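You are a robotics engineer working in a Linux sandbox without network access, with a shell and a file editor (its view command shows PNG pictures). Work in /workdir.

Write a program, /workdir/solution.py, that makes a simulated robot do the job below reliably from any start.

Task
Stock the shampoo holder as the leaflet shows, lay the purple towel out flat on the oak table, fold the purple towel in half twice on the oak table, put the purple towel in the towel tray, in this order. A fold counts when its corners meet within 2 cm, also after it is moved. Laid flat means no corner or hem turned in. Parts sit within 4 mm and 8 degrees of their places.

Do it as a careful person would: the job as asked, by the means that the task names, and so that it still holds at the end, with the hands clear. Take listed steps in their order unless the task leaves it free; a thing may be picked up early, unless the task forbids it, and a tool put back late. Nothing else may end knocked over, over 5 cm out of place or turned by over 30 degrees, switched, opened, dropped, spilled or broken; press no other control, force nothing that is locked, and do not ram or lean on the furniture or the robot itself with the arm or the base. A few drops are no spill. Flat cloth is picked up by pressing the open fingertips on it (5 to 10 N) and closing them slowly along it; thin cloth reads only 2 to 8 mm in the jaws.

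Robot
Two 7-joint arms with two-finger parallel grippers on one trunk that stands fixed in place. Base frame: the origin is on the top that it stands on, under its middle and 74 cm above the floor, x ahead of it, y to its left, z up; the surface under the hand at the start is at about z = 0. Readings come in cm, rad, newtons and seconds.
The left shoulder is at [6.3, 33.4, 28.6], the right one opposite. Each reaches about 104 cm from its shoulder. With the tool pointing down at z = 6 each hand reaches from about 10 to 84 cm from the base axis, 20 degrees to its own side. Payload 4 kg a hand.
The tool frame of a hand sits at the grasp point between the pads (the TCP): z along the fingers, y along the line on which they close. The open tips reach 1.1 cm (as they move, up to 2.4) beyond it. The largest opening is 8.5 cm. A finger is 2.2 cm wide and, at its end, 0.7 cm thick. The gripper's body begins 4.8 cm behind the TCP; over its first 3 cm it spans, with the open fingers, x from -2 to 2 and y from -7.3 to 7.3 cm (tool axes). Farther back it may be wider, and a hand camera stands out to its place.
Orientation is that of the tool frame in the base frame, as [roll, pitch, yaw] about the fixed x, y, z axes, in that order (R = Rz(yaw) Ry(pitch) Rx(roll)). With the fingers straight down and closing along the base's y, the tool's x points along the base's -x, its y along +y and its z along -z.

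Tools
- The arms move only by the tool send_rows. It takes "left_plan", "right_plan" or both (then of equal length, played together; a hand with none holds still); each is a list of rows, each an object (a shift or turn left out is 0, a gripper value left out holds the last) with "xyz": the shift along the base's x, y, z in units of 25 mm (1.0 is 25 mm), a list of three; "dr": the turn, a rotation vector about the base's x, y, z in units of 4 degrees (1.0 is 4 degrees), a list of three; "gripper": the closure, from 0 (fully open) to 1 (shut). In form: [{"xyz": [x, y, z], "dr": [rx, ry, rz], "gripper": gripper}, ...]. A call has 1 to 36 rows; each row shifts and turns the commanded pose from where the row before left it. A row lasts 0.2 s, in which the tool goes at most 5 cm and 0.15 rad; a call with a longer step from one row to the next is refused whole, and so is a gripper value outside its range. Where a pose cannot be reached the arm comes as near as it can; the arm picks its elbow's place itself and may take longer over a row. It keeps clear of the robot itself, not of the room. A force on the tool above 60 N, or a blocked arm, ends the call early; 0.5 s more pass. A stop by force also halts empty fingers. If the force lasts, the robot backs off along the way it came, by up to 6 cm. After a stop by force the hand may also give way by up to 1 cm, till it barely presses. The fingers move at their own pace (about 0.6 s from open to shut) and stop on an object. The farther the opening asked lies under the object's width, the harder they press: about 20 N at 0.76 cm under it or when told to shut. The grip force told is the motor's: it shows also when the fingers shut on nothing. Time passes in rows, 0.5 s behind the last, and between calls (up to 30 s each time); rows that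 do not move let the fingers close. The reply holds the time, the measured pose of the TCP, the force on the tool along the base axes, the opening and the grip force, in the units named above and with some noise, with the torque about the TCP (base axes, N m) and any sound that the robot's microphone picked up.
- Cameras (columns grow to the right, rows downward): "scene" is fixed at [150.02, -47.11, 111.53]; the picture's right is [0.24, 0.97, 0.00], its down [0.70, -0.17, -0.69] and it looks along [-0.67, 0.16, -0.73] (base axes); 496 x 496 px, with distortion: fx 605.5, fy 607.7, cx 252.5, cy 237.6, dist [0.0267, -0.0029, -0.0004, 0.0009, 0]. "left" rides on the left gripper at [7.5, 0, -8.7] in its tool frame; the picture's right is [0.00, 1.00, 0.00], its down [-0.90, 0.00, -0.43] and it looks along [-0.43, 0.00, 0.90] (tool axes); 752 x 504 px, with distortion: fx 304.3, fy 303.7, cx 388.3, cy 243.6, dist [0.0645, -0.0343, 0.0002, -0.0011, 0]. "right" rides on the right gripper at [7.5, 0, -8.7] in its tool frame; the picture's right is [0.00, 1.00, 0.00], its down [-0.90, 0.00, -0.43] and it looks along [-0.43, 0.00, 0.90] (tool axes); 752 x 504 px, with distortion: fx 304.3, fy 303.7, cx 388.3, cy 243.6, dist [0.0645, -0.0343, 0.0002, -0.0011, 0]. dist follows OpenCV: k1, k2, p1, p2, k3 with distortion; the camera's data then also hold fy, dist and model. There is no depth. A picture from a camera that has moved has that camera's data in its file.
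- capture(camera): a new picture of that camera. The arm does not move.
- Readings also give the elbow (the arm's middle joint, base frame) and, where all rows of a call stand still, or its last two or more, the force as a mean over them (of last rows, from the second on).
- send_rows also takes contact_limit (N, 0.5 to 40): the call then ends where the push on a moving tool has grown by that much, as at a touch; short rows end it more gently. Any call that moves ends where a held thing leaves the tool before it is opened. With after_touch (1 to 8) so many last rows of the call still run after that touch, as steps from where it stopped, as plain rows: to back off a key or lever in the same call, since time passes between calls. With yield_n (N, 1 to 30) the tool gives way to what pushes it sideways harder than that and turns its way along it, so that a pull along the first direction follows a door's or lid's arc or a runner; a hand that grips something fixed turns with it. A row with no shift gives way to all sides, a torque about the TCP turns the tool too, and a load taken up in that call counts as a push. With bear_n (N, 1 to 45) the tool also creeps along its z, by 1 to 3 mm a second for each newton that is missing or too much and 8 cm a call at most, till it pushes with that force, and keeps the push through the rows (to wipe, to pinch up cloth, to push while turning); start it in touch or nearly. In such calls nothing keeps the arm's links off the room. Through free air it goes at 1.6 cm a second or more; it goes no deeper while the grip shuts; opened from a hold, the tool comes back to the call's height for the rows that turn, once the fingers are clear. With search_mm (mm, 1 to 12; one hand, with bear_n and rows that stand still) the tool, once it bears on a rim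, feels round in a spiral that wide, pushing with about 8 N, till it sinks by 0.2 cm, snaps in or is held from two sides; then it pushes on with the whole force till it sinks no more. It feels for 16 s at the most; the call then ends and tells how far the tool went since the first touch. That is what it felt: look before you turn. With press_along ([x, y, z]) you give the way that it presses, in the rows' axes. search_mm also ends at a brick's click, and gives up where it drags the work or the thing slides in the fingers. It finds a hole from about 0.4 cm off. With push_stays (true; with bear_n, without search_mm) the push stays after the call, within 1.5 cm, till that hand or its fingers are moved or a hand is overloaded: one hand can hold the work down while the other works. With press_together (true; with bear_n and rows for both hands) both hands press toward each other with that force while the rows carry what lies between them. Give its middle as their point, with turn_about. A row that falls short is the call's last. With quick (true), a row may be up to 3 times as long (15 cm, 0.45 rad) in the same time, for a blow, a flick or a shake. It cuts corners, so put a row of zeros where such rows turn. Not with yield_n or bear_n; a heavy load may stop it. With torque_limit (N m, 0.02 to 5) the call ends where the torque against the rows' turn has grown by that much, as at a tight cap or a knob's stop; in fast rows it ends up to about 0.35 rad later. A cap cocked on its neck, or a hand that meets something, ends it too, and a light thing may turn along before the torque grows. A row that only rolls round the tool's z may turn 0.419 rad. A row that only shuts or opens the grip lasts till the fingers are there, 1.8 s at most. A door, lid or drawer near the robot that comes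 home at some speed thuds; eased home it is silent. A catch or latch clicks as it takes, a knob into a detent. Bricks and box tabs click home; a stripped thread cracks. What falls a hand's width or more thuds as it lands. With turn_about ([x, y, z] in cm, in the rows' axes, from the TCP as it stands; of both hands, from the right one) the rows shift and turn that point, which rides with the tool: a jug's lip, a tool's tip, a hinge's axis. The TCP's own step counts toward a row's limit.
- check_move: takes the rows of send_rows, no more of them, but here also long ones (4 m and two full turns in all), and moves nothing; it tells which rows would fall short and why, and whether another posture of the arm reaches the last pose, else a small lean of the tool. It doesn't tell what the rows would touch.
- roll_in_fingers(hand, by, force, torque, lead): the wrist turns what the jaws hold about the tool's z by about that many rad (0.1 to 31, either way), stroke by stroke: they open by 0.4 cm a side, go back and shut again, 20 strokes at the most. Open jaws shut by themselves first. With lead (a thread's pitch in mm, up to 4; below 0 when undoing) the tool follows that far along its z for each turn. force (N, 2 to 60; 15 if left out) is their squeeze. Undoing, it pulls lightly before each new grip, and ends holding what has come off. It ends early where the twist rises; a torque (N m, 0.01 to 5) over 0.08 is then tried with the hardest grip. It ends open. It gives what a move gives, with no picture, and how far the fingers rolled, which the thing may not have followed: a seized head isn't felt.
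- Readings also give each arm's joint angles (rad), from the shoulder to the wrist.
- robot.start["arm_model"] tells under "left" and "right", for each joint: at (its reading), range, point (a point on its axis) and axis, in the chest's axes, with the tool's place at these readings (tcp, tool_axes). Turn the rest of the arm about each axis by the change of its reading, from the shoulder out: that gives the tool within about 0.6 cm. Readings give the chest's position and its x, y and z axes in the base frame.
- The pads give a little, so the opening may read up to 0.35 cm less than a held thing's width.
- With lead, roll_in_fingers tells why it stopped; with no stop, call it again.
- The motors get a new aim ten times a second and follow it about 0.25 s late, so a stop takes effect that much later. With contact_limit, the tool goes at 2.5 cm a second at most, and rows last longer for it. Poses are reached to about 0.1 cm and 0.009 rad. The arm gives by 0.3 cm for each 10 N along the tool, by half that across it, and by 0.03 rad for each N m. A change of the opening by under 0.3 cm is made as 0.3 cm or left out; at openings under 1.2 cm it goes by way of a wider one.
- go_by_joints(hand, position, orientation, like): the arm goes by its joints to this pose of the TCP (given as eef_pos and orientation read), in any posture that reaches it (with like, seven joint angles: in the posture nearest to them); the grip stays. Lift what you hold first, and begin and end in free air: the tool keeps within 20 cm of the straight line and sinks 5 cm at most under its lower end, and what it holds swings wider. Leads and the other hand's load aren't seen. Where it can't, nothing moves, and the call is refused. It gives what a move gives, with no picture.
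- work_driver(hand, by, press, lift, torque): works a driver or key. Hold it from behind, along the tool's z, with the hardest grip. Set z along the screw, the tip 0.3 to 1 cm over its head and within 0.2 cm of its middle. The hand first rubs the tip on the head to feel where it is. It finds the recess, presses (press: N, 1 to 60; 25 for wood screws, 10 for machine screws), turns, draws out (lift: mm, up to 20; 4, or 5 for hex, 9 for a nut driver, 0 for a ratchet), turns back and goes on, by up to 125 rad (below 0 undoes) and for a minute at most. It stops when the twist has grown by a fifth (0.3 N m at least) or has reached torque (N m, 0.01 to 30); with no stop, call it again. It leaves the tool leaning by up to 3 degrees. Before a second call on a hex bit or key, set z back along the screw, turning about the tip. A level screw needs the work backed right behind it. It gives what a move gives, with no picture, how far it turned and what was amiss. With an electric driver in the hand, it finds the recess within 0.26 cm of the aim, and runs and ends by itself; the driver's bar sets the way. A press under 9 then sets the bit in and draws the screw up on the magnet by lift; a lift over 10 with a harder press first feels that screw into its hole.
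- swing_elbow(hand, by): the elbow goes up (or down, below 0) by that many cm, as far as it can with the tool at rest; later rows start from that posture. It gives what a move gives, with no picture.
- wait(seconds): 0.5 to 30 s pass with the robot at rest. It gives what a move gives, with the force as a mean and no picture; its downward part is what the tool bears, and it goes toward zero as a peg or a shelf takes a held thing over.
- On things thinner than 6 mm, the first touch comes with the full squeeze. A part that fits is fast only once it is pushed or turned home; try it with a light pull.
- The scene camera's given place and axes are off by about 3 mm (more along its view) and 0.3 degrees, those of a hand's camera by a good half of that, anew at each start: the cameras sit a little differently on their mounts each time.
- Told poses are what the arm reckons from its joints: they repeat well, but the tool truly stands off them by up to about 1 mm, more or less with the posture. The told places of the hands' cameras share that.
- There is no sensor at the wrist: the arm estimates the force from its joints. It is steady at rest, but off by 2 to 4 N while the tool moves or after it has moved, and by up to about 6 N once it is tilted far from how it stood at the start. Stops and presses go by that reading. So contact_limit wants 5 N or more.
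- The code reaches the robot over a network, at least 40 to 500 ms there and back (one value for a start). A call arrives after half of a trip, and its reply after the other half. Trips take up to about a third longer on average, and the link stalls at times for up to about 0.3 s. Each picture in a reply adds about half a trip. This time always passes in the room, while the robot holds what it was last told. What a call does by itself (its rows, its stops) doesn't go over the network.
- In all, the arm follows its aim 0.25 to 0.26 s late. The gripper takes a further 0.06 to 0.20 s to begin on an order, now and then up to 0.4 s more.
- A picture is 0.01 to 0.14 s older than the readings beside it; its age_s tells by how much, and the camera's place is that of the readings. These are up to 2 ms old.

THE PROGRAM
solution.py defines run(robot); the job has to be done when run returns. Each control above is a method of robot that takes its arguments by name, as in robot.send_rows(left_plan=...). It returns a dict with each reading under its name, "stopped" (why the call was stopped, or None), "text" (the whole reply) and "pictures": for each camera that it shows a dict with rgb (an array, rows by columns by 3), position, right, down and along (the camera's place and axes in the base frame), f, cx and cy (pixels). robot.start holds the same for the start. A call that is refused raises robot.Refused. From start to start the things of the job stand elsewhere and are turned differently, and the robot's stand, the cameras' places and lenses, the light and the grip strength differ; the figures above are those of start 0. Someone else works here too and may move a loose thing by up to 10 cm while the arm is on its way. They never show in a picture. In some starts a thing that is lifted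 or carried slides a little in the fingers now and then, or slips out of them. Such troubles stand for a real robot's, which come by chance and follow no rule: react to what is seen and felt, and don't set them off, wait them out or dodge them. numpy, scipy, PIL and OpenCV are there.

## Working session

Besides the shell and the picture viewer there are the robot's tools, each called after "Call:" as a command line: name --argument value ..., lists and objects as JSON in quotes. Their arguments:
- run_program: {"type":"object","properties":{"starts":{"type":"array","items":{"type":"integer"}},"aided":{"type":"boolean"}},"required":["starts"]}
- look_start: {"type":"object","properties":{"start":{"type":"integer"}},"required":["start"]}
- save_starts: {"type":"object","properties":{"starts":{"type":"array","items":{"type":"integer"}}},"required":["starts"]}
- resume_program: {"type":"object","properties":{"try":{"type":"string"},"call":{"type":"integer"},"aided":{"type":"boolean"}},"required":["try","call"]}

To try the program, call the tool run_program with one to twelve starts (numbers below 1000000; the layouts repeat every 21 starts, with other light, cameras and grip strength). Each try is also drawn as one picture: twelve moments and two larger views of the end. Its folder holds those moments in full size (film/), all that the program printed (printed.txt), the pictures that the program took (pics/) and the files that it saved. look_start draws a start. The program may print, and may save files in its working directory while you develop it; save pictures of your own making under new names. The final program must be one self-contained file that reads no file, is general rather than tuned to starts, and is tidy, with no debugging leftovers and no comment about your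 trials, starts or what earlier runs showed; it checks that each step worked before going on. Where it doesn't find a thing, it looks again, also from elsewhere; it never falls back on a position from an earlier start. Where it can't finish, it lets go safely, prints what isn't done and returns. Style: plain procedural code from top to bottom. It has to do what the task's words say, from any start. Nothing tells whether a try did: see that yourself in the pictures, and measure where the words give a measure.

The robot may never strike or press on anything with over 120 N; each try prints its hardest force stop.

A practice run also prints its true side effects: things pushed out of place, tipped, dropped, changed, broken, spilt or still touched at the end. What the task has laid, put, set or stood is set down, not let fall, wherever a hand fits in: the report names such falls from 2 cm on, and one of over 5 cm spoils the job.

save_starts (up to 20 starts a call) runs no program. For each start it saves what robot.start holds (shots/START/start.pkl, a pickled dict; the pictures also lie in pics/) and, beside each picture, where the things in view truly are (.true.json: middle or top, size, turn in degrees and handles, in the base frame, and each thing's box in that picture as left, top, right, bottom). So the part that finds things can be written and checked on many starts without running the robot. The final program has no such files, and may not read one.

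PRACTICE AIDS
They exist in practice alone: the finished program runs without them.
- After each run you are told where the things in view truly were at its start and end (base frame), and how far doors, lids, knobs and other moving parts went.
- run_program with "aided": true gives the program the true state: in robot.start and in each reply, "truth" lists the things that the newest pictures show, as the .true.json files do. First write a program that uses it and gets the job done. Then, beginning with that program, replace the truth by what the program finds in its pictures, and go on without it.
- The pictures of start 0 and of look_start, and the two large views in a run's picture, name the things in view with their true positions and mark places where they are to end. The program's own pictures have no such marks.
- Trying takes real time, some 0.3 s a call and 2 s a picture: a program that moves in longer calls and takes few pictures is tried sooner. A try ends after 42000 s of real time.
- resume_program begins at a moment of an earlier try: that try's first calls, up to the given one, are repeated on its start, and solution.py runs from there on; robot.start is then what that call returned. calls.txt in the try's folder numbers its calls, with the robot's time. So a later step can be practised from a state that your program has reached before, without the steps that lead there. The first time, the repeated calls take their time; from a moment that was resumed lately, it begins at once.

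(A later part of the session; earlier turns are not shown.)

```bash
cd /workdir && cat src/z_dev.py exp/k0.py exp/k8.py; cat exp/t1.py
```

```text
# ---- development hooks
import builtins, pickle, time, traceback
_log = open('log.txt', 'a')
import collections
TRUTH = collections.defaultdict(lambda: collections.defaultdict(lambda: None))
def log(*a):
    builtins.print(f"[{state.get('reading', {}).get('clock', 0):.0f}]", *a, file=_log); _log.flush()
def r1(v, n=1): return np.round(np.array(v, float), n).tolist()
_call = call
def call(control, **arguments):
    r = _call(control, **arguments)
    state['calls'] = state.get('calls', 0) + 1
    for t in r.get('truth') or []: TRUTH[t['name']] = t
    if control != 'check_move':
        for l in r['text'].split('\n'):
            k = l.split(':')[0]
            if not (k in ('clock', 'chest position', 'chest axes', 'taken', 'stops so far', 'hardest press of base, trunk or arm so far') or k.split('_', 1)[-1] in ('eef_pos', 'orientation', 'force', 'torque', 'width', 'finger_force', 'joint angles', 'elbow', 'mean force') or 'joints allow' in k or control == 'capture'):
                log('   >', state['calls'], l[:200])
    return r
TN = {'shampoo bottle': 'small shampoo bottle', 'rinse bottle': 'small rinse bottle', 'tonic bottle': 'scalp tonic bottle', 'mask tub': 'small mask tub', 'scalp brush': 'scalp brush'}
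def tr(name):
    t = TRUTH.get(TN.get(name, name), {})
    return [t.get('centre')] + [(k, v) for k, v in t.items() if k not in ('name', 'centre', 'box', 'size', 'yaw')]
def true_seat(name):
    t = TRUTH.get('shampoo holder')
    return state.get('aided') and r1(placed(np.array([*t['centre'][:2], np.radians(t['yaw'])]), PARTS[name]['seat']), 2)
_digest = digest
def digest(camera, picture):
    v = _digest(camera, picture)
    state['shots'] = n = state.get('shots', 0) + 1
    keep = {k: picture[k] for k in picture if k != 'rgb'}
    pickle.dump(dict(keep, name=camera, png=cv2.imencode('.png', np.asarray(picture['rgb']))[1], truth={k: dict(v) for k, v in TRUTH.items()}, world=dict(world), blocks=dict(blocks), frames=dict(frames), stocked=set(stocked),
                     state={k: x for k, x in state.items() if k not in ('robot', 'reading')},
                     reading={k: x for k, x in state['reading'].items() if k not in ('pictures', 'truth')}), open(f'shot{n:03d}.pkl', 'wb'))
    log('   shot', n, camera, 'call', state.get('calls'))
    return v
def rel(hand, name):
    if not state.get('aided'): return None
    call('check_move', left_plan=[{}])
    P, R = pose(hand)
    return r1((np.array(TRUTH[TN[name]]['centre']) - P) @ R, 2), tr(name)
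import collections
def tt():
    if not state.get('aided'): return None
    call('check_move', left_plan=[{}])
    t = TRUTH['purple towel']; C = np.array(t['own_corners'])
    s = f"T {t['own_corners']} open {t['lies_open']} top {t['top_z']}"
    if t['lies_open'] < 0.56: s += ' gaps ' + ' '.join(f"{i}{j}:{length((C[i] - C[j])[:2]):.1f}" for i, j in ((0, 1), (3, 2), (0, 3), (1, 2), (0, 2), (1, 3)))
    return s
V = dict(shear=0.6, short1=3.0, short2=5.3, rounds=13, lay=((-12.5, 22.5), (-11, 16), (0, 7.7), (5, 2.4)))
def corners_now():
    tt(); return np.array(TRUTH['purple towel']['own_corners'])
def geometry():
    C = corners_now(); axis = direction(world['towel'][2]); axis *= np.sign(axis @ (C.mean(0)[:2] - world['towel'][:2]))
    return C, axis, normal(axis) * np.sign(normal(axis) @ (C.mean(0)[:2] - world['towel'][:2]))
def report(tag):
    C = corners_now(); lay, axis, side = state['lay'], state['axis'], state['side']; D = C[lay, :2] - C[lay[0], :2]
    print(f"{tag:12}", 'along', r1(D[1:] @ axis), 'side', r1(D[1:] @ side), 'z', r1(C[lay, 2]), 'max', r1(length(D[:, None] - D).max()), 'top', TRUTH['purple towel']['top_z'], 'w', [opening(h) for h in HANDS], flush=True, file=_log)
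def snap(tag, cams):
    for c in cams:
        im = np.asarray(call('capture', camera=c)['pictures'][c]['rgb'])[..., ::-1].copy(); state['snaps'] = n = state.get('snaps', 0) + 1
        cv2.imwrite(f'f{n:02d}_{c[0]}_{tag}.png', im)
    report(tag)
def begin(robot):
    restore(robot); outline = observe_towel(1.4); C, state['axis'], state['side'] = geometry(); state['lay'] = list(np.argsort(C[:, 2])); report('start')
    return outline
def rows(hand, poses, widths=None, **o):
    return play({hand: [np.array(p) for p in zip(*poses)]}, widths, **o)
def jaws(edge, inward, heading, ahead, gap, roll, z=0.0):
    R = turned(-roll * at_height(normal(inward), 0.0)) @ tool(heading)
    n = R[:, 1] * np.sign(R[:2, 1] @ inward)
    return at_height(edge + ahead * inward, z + 0.7 * np.sin(roll)) - fingertip(gap) * R[:, 2] + gap / 2 * n, R
def drag_path(start, inward, L=12.0, end=8.5):
    p0 = start + L * inward; tray = world['tray']
    along = direction(tray[2] + np.pi / 2); along *= np.sign(along @ (tray[:2] - p0))
    p1 = tray[:2] - 17 * along; s = np.linspace(0, 1, 13)[1:, None]
    c = [p0, p0 - 14 * inward, p1 - 12 * along, p1]
    piv = (1 - s) ** 3 * c[0] + 3 * s * (1 - s) ** 2 * c[1] + 3 * s * s * (1 - s) * c[2] + s ** 3 * c[3]
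    tan = unit((1 - s) ** 2 * (c[1] - c[0]) + 2 * s * (1 - s) * (c[2] - c[1]) + s * s * (c[3] - c[2]))
    pts = np.vstack([start, piv + L * tan, tray[:2] + np.array([0, end - 3, end])[:, None] * along]); ang = np.unwrap(np.r_[bearing(-inward), bearing(tan), [bearing(along)] * 3])
    zs = np.r_[3.0, 3.0 + 2.2 * np.clip((within(tray, TRAY, pts[1:-3]) + 10) / 6, 0, 1), 4.5, 3.5, 2.4]
    return at_height(pts, zs), ang
def finish(h):
    note_towel(world['tray'] + (0, 0, np.pi / 2), TOWEL / 2); observe_towel(1.9); C, state['axis'], state['side'] = geometry(); report('end')
W0, BACK, MARGIN, Z, W1 = 7.4, 4.0, 1.3, 1.1, 8.5
def run(robot):
    try:
        outline = begin(robot); axis, side = state['axis'], state['side']; c = world['towel'][:2].copy(); A = 'left'
        end = rim_point(outline, c, axis); flank = rim_point(outline, end - BACK * axis, side); R0 = tool(bearing(-axis))
        def ruck(g, z, flank=flank, side=side, R=R0):
            g = max(g, 1.8); return at_tip(at_height(flank - (MARGIN + g / 2) * side, z), R, g), R
        park('right'); travel(A, ruck(W0, 8.0), W0); move({A: [ruck(W0, 2.8)]}, 1.5); f0 = force(A)
        move({A: [ruck(W0, Z)]}, 0.4); log(r1(force(A) - f0)); report('pressed')
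        gaps = np.r_[np.arange(W0 - 0.5, 0, -0.5), 0, 0]; rows(A, [ruck(g, Z) for g in gaps], gaps); log(r1(force(A) - f0)); snap('shut', [A])
        move({A: [ruck(0, 15.0, flank - 6 * axis)]}, 1.5); report('up'); log(TRUTH['purple towel']['centre'], r1(pose(A)[0]))
        tray = world['tray']; axis2 = -direction(tray[2] + np.pi / 2) * np.sign(direction(tray[2] + np.pi / 2)[0]); spin = turned(wrap(bearing(axis2) - bearing(axis)) * UP)
        side2 = spin[:2, :2] @ side; flank2 = tray[:2] + (10.5 - BACK) * axis2 + 6.5 * side2
        there = lambda g, z, s=0, l=0: ruck(g, z, flank2 + s * axis2 + l * side2, side2, spin @ R0)
        move({A: [there(0, 16.0, -7, -4)]}, 2.0); state['axis'], state['side'] = axis2, side2; snap('over', ['scene']); log(TRUTH['purple towel']['centre'], r1(pose(A)[0]))
        move({A: [there(0, 12.5, -7, -4), there(0, 8.0, -2.5, -2)]}, 0.8); snap('half', [A])
        move({A: [there(0, 4.6, -0.5, 2.2)]}, 0.8); snap('low', [A])
        move({A: [there(0, 2.6, 0, 0.2)]}, 0.6); snap('lower', [A])
        move({A: [there(0, Z + 0.6)]}, 0.5); log(r1(force(A) - f0)); snap('down', [A])
        gaps = np.r_[np.arange(2.0, W1 + 0.1, 0.5), W1]; rows(A, [there(g, Z + 0.5) for g in gaps], gaps); log(r1(force(A) - f0)); snap('open', [A])
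        move({A: [there(W1, 9.0)]}, 1.0); snap('free', [A]); finish(A); snap('end', [A])
    except Exception: log(traceback.format_exc())
def run(robot):
    state.update(robot=robot, reading=robot.start, setbacks=0, aided=bool(robot.start.get('truth')))
    for t in robot.start.get('truth') or []: TRUTH[t['name']] = t
    try:
        for h in HANDS: straighten(h, overhead(h, *SURVEY[0]))
        survey()
        stock_holder()
        log('STOCKED')
        put_towel_away()
        for h in HANDS: park(h)
        log('DONE', tt())
    except Exception: log(traceback.format_exc())
```

```bash
cd /workdir && cat src/b_see.py
```

```text
# ---------------------------------------------------------------- the things of the job

TABLE, TRAY, LEAFLET, HOLDER = (119.0, 73.5), (20.0, 29.0), (42.0, 19.3), (17.4, 13.8)
LEAFLET_TOP = (-4.3, 26.5)
PLATE = 0.8

# In the leaflet's order. Sections are (radius, bottom, top), and the crown is the one best seen from above.
# A grip is (width, height) and a ring (outer radius, top); a part settles upright from the given lean.
# Seats are in the holder's frame, which has its label at -y.
BOTTLE = dict(sections=[(1.85, 0.2, 8.1), (1.37, 8.1, 11.2)], coloured=(2.5, 5.0, 8.0), crown=('pale', 1),
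              grip=(3.75, 6.8), ring=(2.4, 3.0), settles=0.05)
PARTS = {
    'shampoo bottle': dict(BOTTLE, colour='teal', seat=(-5.92, 3.58)),
    'rinse bottle': dict(BOTTLE, colour='pink', seat=(0.0, 3.58)),
    'tonic bottle': dict(BOTTLE, colour='green', seat=(5.92, 3.58)),
    'mask tub': dict(sections=[(2.3, 0.1, 3.1), (2.47, 3.1, 3.9)], coloured=(4.0,), crown=('yellow', 1),
                     grip=(4.9, 3.1), ring=(2.9, 2.2), settles=0.4, colour='yellow', seat=(-3.9, -2.88)),
    'scalp brush': dict(sections=[(2.55, 0.74, 1.34), (1.45, 1.34, 4.44)], coloured=(2.0, 4.0), crown=('orange', 0),
                        grip=(3.0, 3.7), ring=(3.05, 2.2), settles=0.5, colour='orange', seat=(3.9, -2.88)),
}
# Range of hue in degrees and least saturation, in the plane of log(red / green) and log(blue / green).
COLOURS = {'teal': (150, 215, 0.35), 'pink': (-8, 36, 0.25), 'green': (-140, -102, 0.5),
           'yellow': (-101, -80, 0.45), 'orange': (-80, -30, 0.68), 'purple': (31, 90, 0.15)}
SURVEY = [(0.8, 44, 44, -0.55), (0.2, 50, 44, -0.55), (-0.45, 50, 44, -0.55), (-0.45, 46, 38, 0.0), (0.3, 46, 38, 0.0)]
SLIDE = np.eye(6)[:2]
CELL = 0.5
GRID = np.stack(np.meshgrid(np.arange(-50, 110, CELL), np.arange(-100, 100, CELL)), -1)


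# ---------------------------------------------------------------- pictures

def ramp(value, middle, width):
    return np.clip(0.5 + (value - middle) / width, 0, 1).astype(np.float32)


def project(view, points):
    """Pixel places of points; those behind the camera or far outside its field land off the picture."""
    x, y, z = np.moveaxis((points - view['position']) @ view['axes'].T, -1, 0)
    x, y = x / np.maximum(z, 1e-3), y / np.maximum(z, 1e-3)
    far = (x * x + y * y > 2.4) | (z < 1)
    x, y = np.where(far, 0, x), np.where(far, 0, y)
    k1, k2, p1, p2, k3 = view['dist']
    r = x * x + y * y
    gain = 1 + r * (k1 + r * (k2 + r * k3))
    column = view['f'] * (x * gain + 2 * p1 * x * y + p2 * (r + 2 * x * x)) + view['cx']
    row = view['fy'] * (y * gain + p1 * (r + 2 * y * y) + 2 * p2 * x * y) + view['cy']
    return np.where(far[..., None], -50.0, np.stack([column, row], -1))


def sample(view, layer, points):
    """A layer's values where the points show in the view, and whether they show there."""
    pixels = np.moveaxis(project(view, points)[..., ::-1], -1, 0)
    return [ndimage.map_coordinates(view[name], pixels, order=order) for name, order in ((layer, 1), ('usable', 0))]


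def blank_out(view, points):
    """Marks the convex outline of some points as unusable."""
    local = (points - view['position']) @ view['axes'].T
    pixels = local[:, :2] / np.maximum(local[:, 2:], 0.3) * view['f'] * 1.015 + (view['cx'], view['cy'])
    cv2.fillConvexPoly(view['usable'], cv2.convexHull(np.clip(pixels, -9999, 9999).astype(np.int32)), 0)


def digest(camera, picture):
    """A picture as a view: the camera's data and one layer, from 0 to 1, for each kind of surface."""
    view = {key: picture[key] for key in ('f', 'cx', 'cy')}
    view.update(camera=camera, fy=picture.get('fy', picture['f']), dist=picture.get('dist', np.zeros(5)),
                axes=np.array([picture[key] for key in ('right', 'down', 'along')], float))
    view['position'] = np.array(picture['position'], float) + state.get(('mount', camera), np.zeros(3)) @ view['axes']
    rgb = cv2.GaussianBlur(np.asarray(picture['rgb'], np.float32), (0, 0), 0.7) + 6
    red, blue = np.log(rgb[..., 0] / rgb[..., 1]), np.log(rgb[..., 2] / rgb[..., 1])
    light = rgb.max(-1)
    wood = (red > 0.05) & (red < 0.5) & (blue < -0.27) & (blue > -0.6) & (light > 90)
    oak_red, oak_blue, oak_light = [np.median(x[wood]) for x in (red, blue, light)] if wood.sum() > 500 else (0.23, -0.38, 190)
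    red = red - np.clip(oak_red + 0.6 * oak_blue, -0.05, 0.12)
    hue, saturation = np.degrees(np.arctan2(blue, red)), np.hypot(red, blue)
    for name, (low, high, least) in COLOURS.items():
        off = abs((hue - (low + high) / 2 + 180) % 360 - 180)
        view[name] = ramp(-off, (low - high) / 2, 8) * ramp(saturation, least, 0.3 * least) * ramp(light, 35, 20)
    view['dark'] = ramp(-light, -0.55 * oak_light, 0.3 * oak_light) * ramp(-saturation, -0.4, 0.15)
    view['pale'] = ramp(light, 0.5 * oak_light, 0.2 * oak_light) * ramp(-saturation, -0.18, 0.08)
    view['oak'] = (ramp(-blue, -0.62 * oak_blue, 0.08) * ramp(red, 0.0, 0.06) * ramp(light, 0.35 * oak_light, 20)
                   * (1 - view['yellow']) * (1 - view['orange']))
    view['thing'] = 1 - view['oak']
    view['light'] = light / oak_light
    view['edge'] = np.sqrt(sum(slope ** 2 for slope in np.gradient(np.sqrt(rgb), axis=(0, 1))).sum(-1))
    view['usable'] = np.ones(light.shape, np.float32)
    if camera in HANDS:
        (position, rotation), width = pose(camera), opening(camera)
        tip = fingertip(width) + 0.2
        finger = [(x * across, y, z) for x in (-1, 1) for across, z, sides in
                  ((1.3, tip, (width / 2 - 0.2, width / 2 + 1.0)), (1.7, tip - 4, (width / 2 - 0.3, width / 2 + 2.4)),
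                   (2.3, -5.5, (1.0, 7.8))) for y in sides]
        palm = [(x, y, z) for x in (-2.3, 2.3) for y in (-9, 9) for z in (-4.7, -9)]
        for corners in (np.array(finger), np.array(finger) * (1, -1, 1), np.array(palm)):
            blank_out(view, position + corners @ rotation.T)
    return view


def without(view, names):
    """The view with the leaflet's print, the holder's rings or some parts left out."""
    view = dict(view, usable=view['usable'].copy())
    for name in names:
        if name == 'leaflet':
            blank_out(view, placed(world[name], leaflet_card()))
        for x, y, _, _, _, radius, top in blocks.get(name, []):
            if radius > 0:
                rim = (x, y) + (radius + 0.15) * direction(np.linspace(0, 2 * np.pi, 16, endpoint=False))
                blank_out(view, np.vstack([at_height(rim, 0.0), at_height(rim, top + 0.2)]))
    return view


def look(camera):
    return digest(camera, call('capture', camera=camera)['pictures'][camera])


def from_above(views, layer, height=0.0):
    """A layer on the map's grid: its mean and its greatest value over the views, and where any of them sees."""
    values, seen = np.moveaxis([sample(view, layer, at_height(GRID, height)) for view in views], 1, 0)
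    return (values * seen).sum(0) / np.maximum(seen.sum(0), 1), (values * seen).max(0), seen.max(0)


def within(place, size, points=GRID):
    """How far each point lies inside a rectangle."""
    offset, axis = points[..., :2] - place[:2], direction(place[2])
    return np.minimum(size[0] / 2 - abs(offset @ axis), size[1] / 2 - abs(offset @ normal(axis)))


def find_rectangle(inside, around, size, border=3.0):
    """The place of the rectangle that best covers one map and is bordered by another, and its score up to 1."""
    side = int(np.hypot(*GRID.shape[:2]))
    core, inner, outer = [tuple(2 * int((extent / 2 + more) / CELL) + 1 for extent in size) for more in (-border, 0, border)]

    def band(image, small, large):
        return (np.prod(large) * cv2.blur(image, large) - np.prod(small) * cv2.blur(image, small)) / (np.prod(large) - np.prod(small))

    best = (-np.inf, None)
    for yaw in np.radians(np.arange(0, 180, 3)):
        axes = np.array([direction(yaw), normal(direction(yaw))]).T
        mapping = np.c_[axes, np.array(GRID.shape[1::-1]) / 2 - axes @ (side / 2, side / 2)]
        first, second = [cv2.warpAffine(image.astype(np.float32), mapping, (side, side), flags=cv2.WARP_INVERSE_MAP)
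                         for image in (inside, around)]
        score = (cv2.blur(first, inner) + band(first, core, inner) + 2 * band(second, inner, outer)) / 4
        _, top, _, cell = cv2.minMaxLoc(score)
        if top > best[0]:
            best = (top, np.r_[GRID[0, 0] + CELL * (mapping @ (*cell, 1)), yaw])
    return best[1], best[0]


def polygon_outline(corners, spacing=1.0):
    """The outline of a flat polygon: from any eye, its points, their tangents and their outward directions."""
    points, tangents = [], []
    for start, end in zip(corners, np.roll(corners, -1, 0)):
        shares = np.linspace(0.08, 0.92, int(length(end - start) / spacing))[:, None]
        points.append(start + shares * (end - start))
        tangents.append(np.tile(unit(end - start), (len(shares), 1)))
    points, tangents = np.concatenate(points), np.concatenate(tangents)
    return lambda eye: (points, tangents, points - corners.mean(0))


def in_sections(points, sections, margin):
    """Which points lie in a stack of cylinders along z, grown by a margin."""
    across, along = length(points[..., :2]), points[..., 2]
    return np.any([(across < radius + margin) & (along > bottom - margin) & (along < top + margin)
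                   for radius, bottom, top in sections], 0)


def round_outline(sections):
    """The outline of such a stack, which depends on the eye."""
    def outline(eye):
        pieces = []
        for radius, bottom, top in sections:
            graze = np.arccos(min(radius / length(eye[:2]), 1.0))
            angles = np.linspace(-np.pi, np.pi, 48, endpoint=False)
            near_end, far_end = (top, bottom) if eye[2] > (top + bottom) / 2 else (bottom, top)
            heights = np.where((abs(angles) < graze) & ((eye[2] > top) | (eye[2] < bottom)), far_end, near_end)
            flank = np.arange(bottom, top, 0.3) if graze > 0.3 else np.zeros(0)
            radial = direction(bearing(eye) + np.r_[angles, [graze] * len(flank), [-graze] * len(flank)])
            points = at_height(radius * radial, np.r_[heights, flank, flank])
            tangents = np.vstack([at_height(normal(radial[:len(angles)]), 0.0), np.tile(UP, (2 * len(flank), 1))])
            pieces.append((points, tangents, points - (top + bottom) / 2 * UP))
        points, tangents, outward = map(np.concatenate, zip(*pieces))
        rays = eye + (points - eye) * np.linspace(0.5, 1.6, 220)[:, None, None]
        free = ~in_sections(rays, sections, -0.03).any(0)
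        return points[free], tangents[free], outward[free]
    return outline


def fit_outline(views, layer, frame, outline, freedoms, coarse, fine):
    """Moves a frame (origin, rotation) till the thing's outline lies where the layer falls off.

    Freedoms are the allowed motions, each a shift and a turn. Returns the frame and the mean fall, up to 1."""
    (origin, rotation), quality = frame, 0.0
    for band in np.geomspace(coarse, fine, 10):
        steps, found = np.linspace(-band, band, 21), []
        for view in views:
            points, tangents, outward = (part @ rotation.T for part in outline((view['position'] - origin) @ rotation))
            across = unit(np.cross(origin + points - view['position'], tangents))
            across *= np.sign((across * outward).sum(1, keepdims=True))
            probes = origin + points + steps[:, None, None] * across
            values, seen = sample(view, layer, probes)
            falls = np.maximum(values[:-2] - values[2:], 0) ** 2 if band > 0.33 else sample(view, 'edge', probes[1:-1])[0] ** 4
            offsets = steps[1:-1] @ falls / (falls.sum(0) + 1e-12)
            strength = np.maximum(values[:7].mean(0) - values[-7:].mean(0), 0)
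            motion = np.c_[across, np.cross(points, across)] @ freedoms.T
            found.append(np.c_[offsets, strength, length(points), motion][seen.min(0) > 0])
        found = np.concatenate(found)
        if len(found) < 10:
            return frame, 0.0
        offsets, strength, motion, change = found[:, 0], found[:, 1], found[:, 3:], np.zeros(len(freedoms))
        damping = 0.02 * np.diag(length(freedoms[:, :3]) ** 2 + (found[:, 2].mean() * length(freedoms[:, 3:])) ** 2)
        for scale in (1.0, 0.5, 0.25, 0.25):
            weights = strength / (1 + ((offsets - motion @ change) / (scale * band)) ** 2) ** 2
            change = np.linalg.solve(motion.T * weights @ motion + damping, motion.T * weights @ offsets)
        twist = change @ freedoms
        origin, rotation = origin + twist[:3], turned(twist[3:]) @ rotation
        quality = max(quality, strength.mean()) if band < 2.2 * fine else 0.0
    return (origin, rotation), quality


def fit_place(views, layer, place, corners, coarse, fine):
    """The same for a flat polygon on a thing that can slide and turn on the table."""
    frame = at_height(place, 0.0), turned(place[2] * UP)
    outline = polygon_outline(corners, np.ptp(corners[:, 0]) / 40)
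    (origin, rotation), quality = fit_outline(views, layer, frame, outline, np.eye(6)[[0, 1, 5]], coarse, fine)
    return np.r_[origin[:2], bearing(rotation[:, 0])], quality


# ---------------------------------------------------------------- finding the things

def note(name, place):
    """Records where a thing stands and the room that it takes."""
    place = world[name] = np.array(place, float)

    def box(centre, size, top):
        return (*placed(place, centre), place[2], size[0] / 2, size[1] / 2, 0, top)

    if name == 'holder':
        blocks[name] = [box((0, 0), HOLDER, PLATE)] + [(*seat(part), 0, 0, 0, *PARTS[part]['ring']) for part in PARTS]
        for part in stocked:
            note_part(part, upright(seat(part), PLATE))
    elif name == 'tray':
        rims = [box((side * (TRAY[0] / 2 - 0.3), 0), (0.6, TRAY[1]), 2.2) for side in (-1, 1)]
        blocks[name] = rims + [box((0, side * (TRAY[1] / 2 - 0.3)), (TRAY[0], 0.6), 2.2) for side in (-1, 1)]
    elif name == 'leaflet':
        fronts = np.linspace(LEAFLET[1] / 2, LEAFLET_TOP[0], 9)[:-1]
        tops = np.linspace(0, LEAFLET_TOP[1], 9)[1:]
        blocks[name] = [box((0, (front - 6.0) / 2), (LEAFLET[0], front + 6.0), top) for front, top in zip(fronts, tops)]
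        blocks[name].append(box((0, 0), LEAFLET, 2.0))


def note_part(name, frame):
    frames[name] = frame
    origin, axis = frame[0], frame[1][:, 2]
    sine = length(axis[:2])
    blocks[name] = [(*(origin + (bottom + top) / 2 * axis)[:2], bearing(axis), sine * (top - bottom) / 2, 0, radius + 0.1,
                     origin[2] + max(bottom * axis[2], top * axis[2]) + sine * radius + 0.3)
                    for radius, bottom, top in PARTS[name]['sections']]


def seat(name):
    return placed(world['holder'], PARTS[name]['seat'])


def upright(place, height=0.0):
    return at_height(place, height), np.eye(3)


def leaflet_card():
    x, foot, (back, top) = LEAFLET[0] / 2, LEAFLET[1] / 2, LEAFLET_TOP
    return np.array([(x, foot, 0), (-x, foot, 0), (-x, back, top), (x, back, top)])


def find_furniture(views):
    """Finds table, tray, leaflet and holder."""
    oak, bare, seen = from_above(views, 'oak')
    table, _ = find_rectangle(oak, 1 - oak, TABLE)
    note('table', fit_place(views[:-1], 'oak', table, at_height(rectangle(TABLE), 0.0), 3.0, 1.0)[0])
    on_table = within(world['table'], TABLE) > 0
    bare = bare * on_table
    covered = (1 - bare) * on_table * (1 - from_above(views, 'purple')[0])
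    tray, tray_score = find_rectangle(covered * from_above(views, 'pale')[0], bare, TRAY)
    covered = covered * (within(tray, TRAY) < -1)
    leaflet, leaflet_score = find_rectangle(covered, bare, LEAFLET)
    guesses = [(*placed(leaflet, (shift, 0)), leaflet[2] + flip) for shift in (-5, 0, 5) for flip in (0, np.pi)]
    fits = [fit_place(views, 'thing', guess, leaflet_card(), 4.0, 1.2) for guess in guesses]
    leaflet = max(fits, key=lambda fit: fit[1])[0]
    covered = covered * (within(leaflet, LEAFLET) < -1)
    holder, holder_score = find_rectangle(covered * from_above(views, 'dark')[0], bare, HOLDER, 2.0)
    log('scores', r1([tray_score, leaflet_score, holder_score], 2))
    if min(tray_score, leaflet_score, holder_score) < 0.55:
        raise Trouble('the tray, the leaflet or the holder was not found')
    note('leaflet', leaflet)
    note('tray', fit_place(views, 'thing', tray, at_height(rectangle(TRAY), 2.2), 2.5, 1.0)[0])
    note('holder', fit_place(views, 'dark', holder, at_height(rectangle(HOLDER), PLATE), 1.5, 0.8)[0])


def fit_part(views, name, frame, freedoms, coarse=1.5):
    """Fits a part's frame, at its foot with z along its axis, to the views."""
    views = [dict(without(view, ['leaflet']), own=np.maximum(view[PARTS[name]['colour']], view['pale'])) for view in views]
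    return fit_outline(views, 'own', frame, round_outline(PARTS[name]['sections']), freedoms, coarse, 0.2)


def fit_crown(view, name, frame):
    """Where exactly an upright part stands, from a view straight down on it."""
    layer, section = PARTS[name]['crown']
    return fit_outline([view], layer, frame, round_outline([PARTS[name]['sections'][section]]), SLIDE, 0.7, 0.2)


def spot_part(views, name):
    """The place on the table over which the views agree best on a part's colour, and that agreement."""
    part, views = PARTS[name], [without(view, ['leaflet']) for view in views]
    cells = GRID[within(world['table'], TABLE) > -2]
    points = np.array([at_height(cells, height) for height in part['coloured']])
    values, seen = np.moveaxis([sample(view, part['colour'], points) for view in views], 1, 0)
    score = (values * seen).sum((0, 1)) / (seen.sum((0, 1)) + 0.5 * len(points))
    near = (score > 0.9 * score.max()) & (length(cells - cells[np.argmax(score)]) < 3)
    return (cells[near].mean(0) if near.any() else cells[0]), score.max()


def tour(shift=0.0):
    """Views of the whole table from both hands and from the fixed camera."""
    views = []
    for hand in ('right', 'left'):
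        for azimuth, radius, height, tilt in SURVEY:
            try:
                travel(hand, overhead(hand, azimuth + shift, radius, height, tilt), OPEN)
                views.append(look(hand))
            except Trouble:
                straighten(hand, overhead(hand, *SURVEY[0]))
        park(hand)
    return views + [look('scene')]


def survey():
    """Looks the table over and notes where everything stands."""
    views = tour()
    find_furniture(views)
    spot_towel(views)
    for name in PARTS:
        place, score = spot_part(views, name)
        if score > 0.25:
            note_part(name, fit_part(views, name, upright(place), SLIDE)[0])
    return views


def viewpoint(hand, target, height, headings=HEADINGS, tilts=(-0.25, -0.45, -0.05, -0.65)):
    """A free pose, near to the present one, with the hand's camera at a height straight above a point."""
    angles = np.array([(heading, tilt) for tilt in tilts for heading in headings])
    rotations = np.array([tool(*pair) for pair in angles])
    positions = at_height(target, height) - rotations @ CAMERA
    room = np.minimum(slack(hand, positions, rotations), clearance(hand, (positions, rotations), OPEN) - 2)
    twists = posture(hand, positions, rotations)[4] - posture(hand, *pose(hand))[4]
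    best = np.argmax(3 * np.minimum(room, 1.0) - 0.3 * abs(twists) - 2 * abs(angles[:, 1] - tilts[0]))
    return (positions[best], rotations[best]) if room[best] > 0 else None


def look_down(hand, target, height, **choices):
    """A view from straight above a point, taken from higher up or nearer by if need be."""
    inward = unit(SHOULDER[hand][:2] - target[:2])
    for shift, rise in ((0, 0), (0, 6), (5, 0), (0, 14), (10, 6), (-8, 10), (20, 14)):
        goal = viewpoint(hand, target[:2] + shift * inward, height + rise, **choices)
        if goal is not None:
            travel(hand, goal, OPEN)
            return look(hand)
    raise Trouble('no viewpoint is within reach')
```

```bash
cd /workdir && cat src/c_stock.py; sed -n 286,308p src/d_towel.py
```

```text
# ---------------------------------------------------------------- stocking the holder

def fit_holder(view, place):
    view = without(view, ['leaflet', 'holder'] + list(PARTS))
    return fit_place([view], 'dark', place, at_height(rectangle(HOLDER), PLATE), 1.5, 0.18)


def locate_holder(hand):
    """Notes exactly where the holder stands, and returns a view from straight above it."""
    for _ in range(4):
        before = world['holder']
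        view = look_down(hand, before, 29)
        place, quality = fit_holder(view, before)
        log('holder', r1(place, 2), r1(quality, 2), TRUTH['shampoo holder']['centre'], TRUTH['shampoo holder']['yaw'])
        if quality < 0.45:
            views = [view, look_down(hand, before + (*random.normal(0, 5, 2), 0), 42)]
            nearby = length(GRID - before[:2]) < 25
            place = find_rectangle(from_above(views, 'dark')[0] * nearby, from_above(views, 'oak')[1] * nearby, HOLDER, 2.0)[0]
            place[2] = before[2] + wrap(2 * (place[2] - before[2])) / 2
        note('holder', place)
        if quality >= 0.45 and length(place[:2] - before[:2]) < 2:
            return view
    raise Trouble('the holder was not found')


def calibrate(hand):
    """Looks at the holder from four sides, to learn how the camera sits and which way round the holder is."""
    locate_holder(hand)
    views, rows, seen = [], [np.eye(5)[2:] * 0.1], [np.zeros(3)]
    outline = polygon_outline(at_height(rectangle(HOLDER), PLATE), 0.4)
    for turn, tilt in ((0.9, -0.05), (2.4, -0.45), (3.9, -0.05), (5.4, -0.45)):
        headings = bearing(world['holder'][:2] - SHOULDER[hand][:2]) + turn + np.arange(-0.45, 0.5, 0.15)
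        view = look_down(hand, world['holder'], 29, headings=headings, tilts=(tilt, -0.25, -0.5 - tilt))
        place, quality = fit_holder(view, world['holder'])
        if quality > 0.45 and length(place[:2] - world['holder'][:2]) < 1:
            frame = at_height(place, 0.0), turned(place[2] * UP)
            view = without(view, ['leaflet'] + list(PARTS))
            seen.append(fit_outline([without(view, ['holder'])], 'dark', frame, outline, np.eye(6)[:3], 0.3, 0.18)[0][0])
            rows.append(np.c_[np.eye(3)[:, :2], -view['axes'].T])
            views.append((view, place))
    if len(views) < 3:
        raise Trouble('the holder was not seen well')
    solution = np.linalg.lstsq(np.vstack(rows), np.concatenate(seen), rcond=None)[0]
    log('calib', hand, r1(solution, 2), r1(np.std(np.vstack(rows) @ solution - np.concatenate(seen)), 3))
    state['mount', hand] = solution[2:]
    label = np.array([(x, y, PLATE) for x in np.linspace(-1.4, 1.4, 20) for y in (-6.55, -6.35, -6.15)])
    light = [sum(np.prod(sample(view, 'light', placed(place + (0, 0, flip), label)), 0).mean() for view, place in views)
             for flip in (0, np.pi)]
    log('label', r1(light, 2))
    note('holder', (*solution[:2], world['holder'][2] + np.pi * np.argmax(light)))


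def in_seat(name, frame):
    return frame[1][2, 2] > 0.995 and length(frame[0] - at_height(seat(name), PLATE)) < 0.5


def search_part(hand, name):
    """Finds a part that may have been moved, or may lie or lean, from views all round it."""
    place, score = spot_part([look_down(hand, frames[name][0], 36)], name)
    if score < 0.12:
        place, score = spot_part(tour(), name)
    views = [look_down(hand, place + 11 * direction(angle), 28) for angle in np.arange(4) * np.pi / 2 + random.random()]
    part, views = PARTS[name], [without(view, ['leaflet']) for view in views]
    cells = GRID[length(GRID - place) < 12]
    points = np.concatenate([at_height(cells, height) for height in np.arange(0.5, 11)])
    values, seen = np.moveaxis([sample(view, part['colour'], points) for view in views], 1, 0)
    agreement = (values * seen).sum(0) / (seen.sum(0) + 1)
    if agreement.max() < 0.35:
        raise Trouble(f'the {name} was not found')
    centre = points[agreement > 0.85 * agreement.max()].mean(0)
    best = (-np.inf, None)
    for azimuth, lean in [(0, 0)] + [(azimuth, lean) for lean in (0.5, 1.1, 1.6, 2.2) for azimuth in HEADINGS[::2]]:
        rotation = turned(azimuth * UP) @ turned((0, lean, 0))
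        start = centre - np.mean(part['coloured']) * rotation[:, 2], rotation
        freedoms = np.vstack([np.eye(6)[:3], np.c_[np.zeros((2, 3)), rotation.T[:2]]])
        (origin, rotation), quality = fit_part(views, name, start, freedoms, 2.0)
        values, seen = np.moveaxis([sample(view, part['colour'], origin + np.outer(part['coloured'], rotation[:, 2]))
                                    for view in views], 1, 0)
        score = quality + 0.5 * (values * seen).sum() / (seen.sum() + 0.1)
        best = max(best, (score, (origin, rotation)), key=lambda fit: fit[0])
    origin, rotation = frame = best[1]
    log('search', name, r1(best[0], 2), r1(centre), r1(origin, 2), r1(rotation[:, 2], 2), 'centre', r1(origin + rotation[:, 2] * part['sections'][-1][2] / 2), tr(name))
    if rotation[2, 2] > 0.993:
        levels = [0.0] if within(world['holder'], HOLDER, origin) < -1 else [PLATE, part['ring'][1]]
        frame = fit_part(views, name, upright(origin, min(levels, key=lambda level: abs(level - origin[2]))), SLIDE, 0.6)[0]
    note_part(name, frame)
    (stocked.add if in_seat(name, frame) else stocked.discard)(name)


def locate_part(hand, name):
    """Notes exactly where a part is."""
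    for _ in range(4):
        origin, rotation = frames[name]
        if rotation[2, 2] < 1:
            return
        view = look_down(hand, origin, origin[2] + PARTS[name]['sections'][-1][2] + 17)
        frame, quality = fit_crown(view, name, fit_part([view], name, frames[name], SLIDE)[0])
        log('nadir', r1(frame[0], 2), r1(quality, 2), tr(name))
        if quality < 0.55:
            search_part(hand, name)
        else:
            note_part(name, frame)
            if length(frame[0] - origin) < 1.5:
                return
    raise Trouble(f'the {name} was not seen well')


def grip_position(name, frame, rotation):
    """Where the TCP is when the pads hold a part."""
    width, height = PARTS[name]['grip']
    return frame[0] + height * frame[1][:, 2] - (fingertip(width) - 1.1) * rotation[..., 2]


def rise_to_clear(name):
    """How far above its grip the hand must be for the fingertips to clear a part."""
    return max(PARTS[name]['sections'][-1][2] - PARTS[name]['grip'][1], 2.0) + 3.0


def grip_room(hand, name, frame, rotations, gap):
    """How roomy each way of holding a part is, on the straight way down to it; below 0 it does not work."""
    positions = grip_position(name, frame, rotations) + np.linspace(0, 10, 6)[:, None, None] * UP
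    path = positions, np.broadcast_to(rotations, (6, *rotations.shape))
    free = clearance(hand, path, PARTS[name]['grip'][0] + gap, ignore=[name, 'towel'], alone=True).min(0)
    reach = slack(hand, *path).min(0)
    return np.minimum(free, 3.0) + np.minimum(reach, 4.0) / 2 - 20 * (np.maximum(0.1 - free, 0) + np.maximum(-reach, 0))


def frame_to_grip(name):
    """A part's frame; for one that lies, a frame that leans by just as much as the hand is to turn it."""
    (origin, rotation), height = frames[name], PARTS[name]['grip'][1]
    lean = np.arccos(np.clip(rotation[2, 2], -1, 1))
    if lean < 0.9:
        return frames[name]
    pads = np.maximum(origin + height * rotation[:, 2], (-np.inf, -np.inf, 1.9))
    rotation = turned(bearing(rotation[:, 2]) * UP) @ turned((0, min(lean - PARTS[name]['settles'], 1.55), 0))
    return pads - height * rotation[:, 2], rotation


def plan_part(name, target, hands=HANDS):
    """The best hand and rotations with which to take a part and stand it on a point, and whether they work."""
    frame = frame_to_grip(name)
    axis = frame[1][:, 2]
    lean, best = np.arccos(np.clip(axis[2], -1, 1)), (-np.inf,)
    for hand in hands:
        for tilt in np.arange(-1.5, 0.8, 0.15):
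            takes = puts = np.array([tool(heading, tilt) for heading in HEADINGS])
            if lean > 0:
                takes = np.array([tool(bearing(axis), tilt - lean), tool(bearing(axis) + np.pi, tilt + lean)])
            take = grip_room(hand, name, frame, takes, 2.4)
            put = grip_room(hand, name, (target, np.eye(3)), puts, 1.6)
            works = min(take.max(), put.max()) > 0
            score = take.max() + put.max() - 3 * abs(tilt) + 3 * (('mount', hand) in state) + 20 * works
            score += random.normal(0, min(state['setbacks'], 2))
            if score > best[0]:
                best = (score, hand, takes[np.argmax(take)], puts[np.argmax(put)], works, tilt, take.max(), put.max())
    log('plan', name, best[1], best[4], r1(best[5:], 2), r1([heading_of(best[2]), heading_of(best[3])]))
    return best[1:5]


def free_spots(name, near):
    """Some bare places on the table with room for a part and the hand, the nearest first."""
    cells = at_height(GRID[::8, ::8].reshape(-1, 2), 0.0)
    boxes = stand_boxes() + [box for thing in blocks if thing != name for box in blocks[thing]]
    free = (within(world['table'], TABLE, cells) > 9) & (box_distance(cells, boxes) > 8) & (within(world['tray'], TRAY, cells) < 0)
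    return sorted(cells[free], key=lambda cell: length(cell[:2] - near[:2]))[:40:4]


def view_in_hand(hand):
    """A view of the hand's camera, in the tool frame."""
    view, (position, rotation) = look(hand), pose(hand)
    return dict(view, position=(view['position'] - position) @ rotation, axes=view['axes'] @ rotation)


def follow_slide(name, held, before, after):
    """The frame of a held part after it may have slid, from matching its looks in two views."""
    origin, rotation = held
    rays = np.stack(np.meshgrid(np.arange(-0.3, 0.3, 0.01), np.arange(-0.3, 0.6, 0.01), 1.0), -1).reshape(-1, 3) @ before['axes']
    depths = np.arange(6.0, 22.0, 0.1)
    inside = in_sections((before['position'] - origin + depths[:, None, None] * rays) @ rotation, PARTS[name]['sections'], 0.15)
    skin = (before['position'] + depths[inside.argmax(0), None] * rays)[inside.any(0)]
    skin = skin[sample(before, 'edge', skin)[1] > 0]
    pads = origin + PARTS[name]['grip'][1] * rotation[:, 2]

    def moved(points, change):
        return pads + (change[0], 0, change[1]) + (points - pads) @ turned((0, change[2] / 4, 0)).T

    def pattern(view, points):
        values = np.array([sample(view, layer, points)[0] for layer in ('edges', 'colour')])
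        return unit(values - values.mean(1, keepdims=True))

    def mismatch(change):
        return 0.05 * length(change) - (wanted * pattern(after, moved(skin, change))).sum()

    change = np.zeros(3)
    for blur in (6.0, 3.0, 1.5):
        for view in (before, after):
            view['edges'] = cv2.GaussianBlur(np.sqrt(view['edge']), (0, 0), blur)
            view['colour'] = cv2.GaussianBlur(view[PARTS[name]['colour']], (0, 0), blur)
        wanted, simplex = pattern(before, skin), change + np.eye(4)[:, 1:] * blur / 8
        change = optimize.minimize(mismatch, change, method='Nelder-Mead',
                                   options=dict(initial_simplex=simplex, xatol=0.02, fatol=0.001)).x
    log('slide', r1(change, 2), r1([mismatch(np.zeros(3)), mismatch(change)], 2))
    if length(change) < 0.35 or mismatch(np.zeros(3)) - mismatch(change) < 0.4:
        return held
    return moved(origin, change), turned((0, change[2] / 4, 0)) @ rotation


def pick_part(hand, name, rotation):
    """Grips a part and lifts it a little; returns its frame in the tool frame and a view of it there."""
    frame, width = frame_to_grip(name), PARTS[name]['grip'][0]
    position = grip_position(name, frame, rotation)
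    travel(hand, (position + rise_to_clear(name) * UP, rotation), width + 2.4)
    seen, quality = fit_part([look(hand)], name, frames[name], SLIDE, 1.0)
    log('pre', r1(seen[0] - frames[name][0], 2), r1(quality, 2), tr(name))
    if quality < 0.3 or length(seen[0] - frames[name][0]) > 0.7:
        raise Trouble(f'the {name} is no longer where it was')
    if not move({hand: [(position, rotation)]}, 0.5, contact_limit=8):
        raise Trouble(f'the fingers met something on the way down to the {name}')
    set_opening([hand], width - 0.9)
    log('grip', opening(hand), rel(hand, name))
    if abs(opening(hand) - width + 0.1) > 0.45:
        raise Trouble(f'the {name} is not in the fingers')
    position, rotation = pose(hand)
    held = (frame[0] - position) @ rotation, rotation.T @ frame[1]
    held[0][1] = -PARTS[name]['grip'][1] * held[1][1, 2]
    view = view_in_hand(hand)
    if not move({hand: [(position + 4 * UP, rotation)]}, 1.5):
        raise Trouble(f'the {name} slipped')
    return held, view


def standing(held, foot, rotation):
    """The pose, near to a rotation, in which a held part stands upright on a point."""
    axis = rotation @ held[1][:, 2]
    rotation = turned(np.cross(axis, UP)) @ rotation
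    return foot - rotation @ held[0], rotation


def bring_part(hand, name, held, view, target, rotation):
    """Carries a held part over a point and lowers it till it touches; returns its frame in the hand."""
    load = np.array([(*(held[0] + height * held[1][:, 2]), 0, radius) for radius, bottom, top in PARTS[name]['sections']
                     for height in np.arange(bottom + radius / 2, top + radius / 2, 1.5)])
    low, high = (standing(held, at_height(target, height), rotation) for height in (5.0, 14.0))
    try:
        travel(hand, low, load=load, ignore=[name], step=2.5)
    except Trouble:
        if not holds(hand, name):
            raise
        travel(hand, high, load=load, ignore=[name], step=2.5)
        move({hand: [low]}, 1.5)
    held = follow_slide(name, held, view, view_in_hand(hand))
    log('hover', rel(hand, name), r1(held[0] + held[1][:, 2] * PARTS[name]['sections'][-1][2] / 2, 2), r1(target, 2), true_seat(name))
    if holds(hand, name) and move({hand: [standing(held, at_height(target, 4.0), rotation)]}, 1.0):
        move({hand: [standing(held, target - 0.7 * UP, rotation)]}, 0.25, contact_limit=6)
    if not holds(hand, name):
        raise Trouble(f'the {name} slipped')
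    return held


def holds(hand, name):
    return abs(opening(hand) - PARTS[name]['grip'][0] + 0.1) < 0.5


def release_part(hand, name):
    set_opening([hand], PARTS[name]['grip'][0] + 1.6)
    position, rotation = pose(hand)
    move({hand: [(position + rise_to_clear(name) * UP, rotation)]}, 2.0)


def stock_part(hand, name):
    """Takes a part to its seat; one that lies or is awkward to hold is stood on a bare place instead."""
    locate_part(hand, name)
    if name in stocked:
        return
    lying = frames[name][1][2, 2] < np.cos(0.9)
    for target in ([] if lying else [at_height(seat(name), PLATE)]) + free_spots(name, frames[name][0]):
        _, take, put, works = plan_part(name, target, [hand])
        if works:
            break
    else:
        raise Trouble(f'there is no room to take the {name}')
    held, view = pick_part(hand, name, take)
    now = bring_part(hand, name, held, view, target, put)

    def sunk():
        return (pose(hand)[0] + pose(hand)[1] @ now[0])[2] < (PLATE + PARTS[name]['ring'][1]) / 2

    log('down', r1(pose(hand)[0] + pose(hand)[1] @ now[0], 2), r1(force(hand)), rel(hand, name))
    if target[2] > 0 and not sunk():
        call('send_rows', **{hand + '_plan': [{}] * 3}, bear_n=8, search_mm=7, press_along=[0, 0, -1])
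        log('SEARCH', r1(pose(hand)[0] + pose(hand)[1] @ now[0], 2), r1(force(hand)), rel(hand, name))
        if not sunk():
            move({hand: [(pose(hand)[0] + 3 * UP, pose(hand)[1])]}, 1.0)
            target = max(free_spots(name, target), key=lambda spot: grip_room(hand, name, upright(spot), put[None], 1.6)[0])
            bring_part(hand, name, held, view, target, put)
    release_part(hand, name)
    note_part(name, upright(target, target[2]))
    log('left', tr(name), true_seat(name))
    if target[2] > 0:
        stocked.add(name)
        state['setbacks'] = 0
    elif lying:
        search_part(hand, name)


def recover_part(hand, name):
    """After a mishap: sets down what the hand may still hold, draws back and looks for the part."""
    position, rotation = pose(hand)
    if holds(hand, name):
        move({hand: [(at_height(position, 1.5), rotation)]}, 0.5, contact_limit=6)
    if position[2] < 24:
        release_part(hand, name)
        note_part(name, upright(position))
    blocks.pop(name, None)
    search_part(hand, name)


def stock_holder():
    """Seats the parts in the leaflet's order, checking all that are seated each time."""
    hand = 'right'
    for _ in range(16):
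        name = next((name for name in PARTS if name not in stocked), None)
        if name:
            lying = frames[name][1][2, 2] < np.cos(0.9)
            hand = plan_part(name, free_spots(name, frames[name][0])[0] if lying else at_height(seat(name), PLATE))[0]
        try:
            park(other(hand))
            if ('mount', hand) not in state:
                calibrate(hand)
            view = locate_holder(hand)
            fits = {part: fit_crown(view, part, frames[part]) for part in stocked}
            log('check', [(r1(length(frame[0] - frames[part][0]), 2), r1(quality, 2)) for part, (frame, quality) in fits.items()])
            for part, (frame, quality) in fits.items():
                if quality < 0.35 or not in_seat(part, frame):
                    search_part(hand, part)
        except Trouble as trouble:
            log('TROUBLE', trouble)
            straighten(hand, overhead(hand, *SURVEY[0]))
            continue
        if len(stocked) == len(PARTS):
            return
        name = next(name for name in PARTS if name not in stocked)
        try:
            stock_part(hand, name)
        except Trouble as trouble:
            log('TROUBLE', trouble, tr(name))
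            state['setbacks'] += 1
            recover_part(hand, name)
    raise Trouble('a part would not go into its seat')

def choose_spread():
    """A place for the flat towel that is clear of everything, with both long edges within reach of both hands."""
    rim = polygon_outline(at_height(rectangle(TOWEL), 0.0), 3.0)(None)[0]
    rim = np.vstack([rim, at_height(rectangle(TOWEL), 0.0), 0.5 * rim])
    boxes = stand_boxes() + [box for name in blocks if name != 'towel' for box in blocks[name]]
    tilts = np.arange(-4, 5) * 0.2
    jaws = np.array([tool(flip, tilt) for flip in (0, np.pi) for tilt in tilts])

    def cost(place):
        points = placed(place, rim)
        margin = min(box_distance(points, boxes).min(), within(world['table'], TABLE, points).min() + 1)
        if margin < 0:
            return 1000 - margin
        corners = placed(place, rectangle(TOWEL - (2 * INSET, 4.0)))
        rotations = turned(place[2] * UP) @ jaws
        edges = []
        for ends in (corners[:2], corners[2:]):
            total, arms = 0.0, []
            for hand, end in zip(hands_for(*ends), ends):
                positions = at_tip(at_height(end, 0.4), rotations)
                costs = tightness(room(hand, (positions, rotations), 5.0) - 1) + 8 * np.tile(tilts, 2) ** 2
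                total += costs.min()
```

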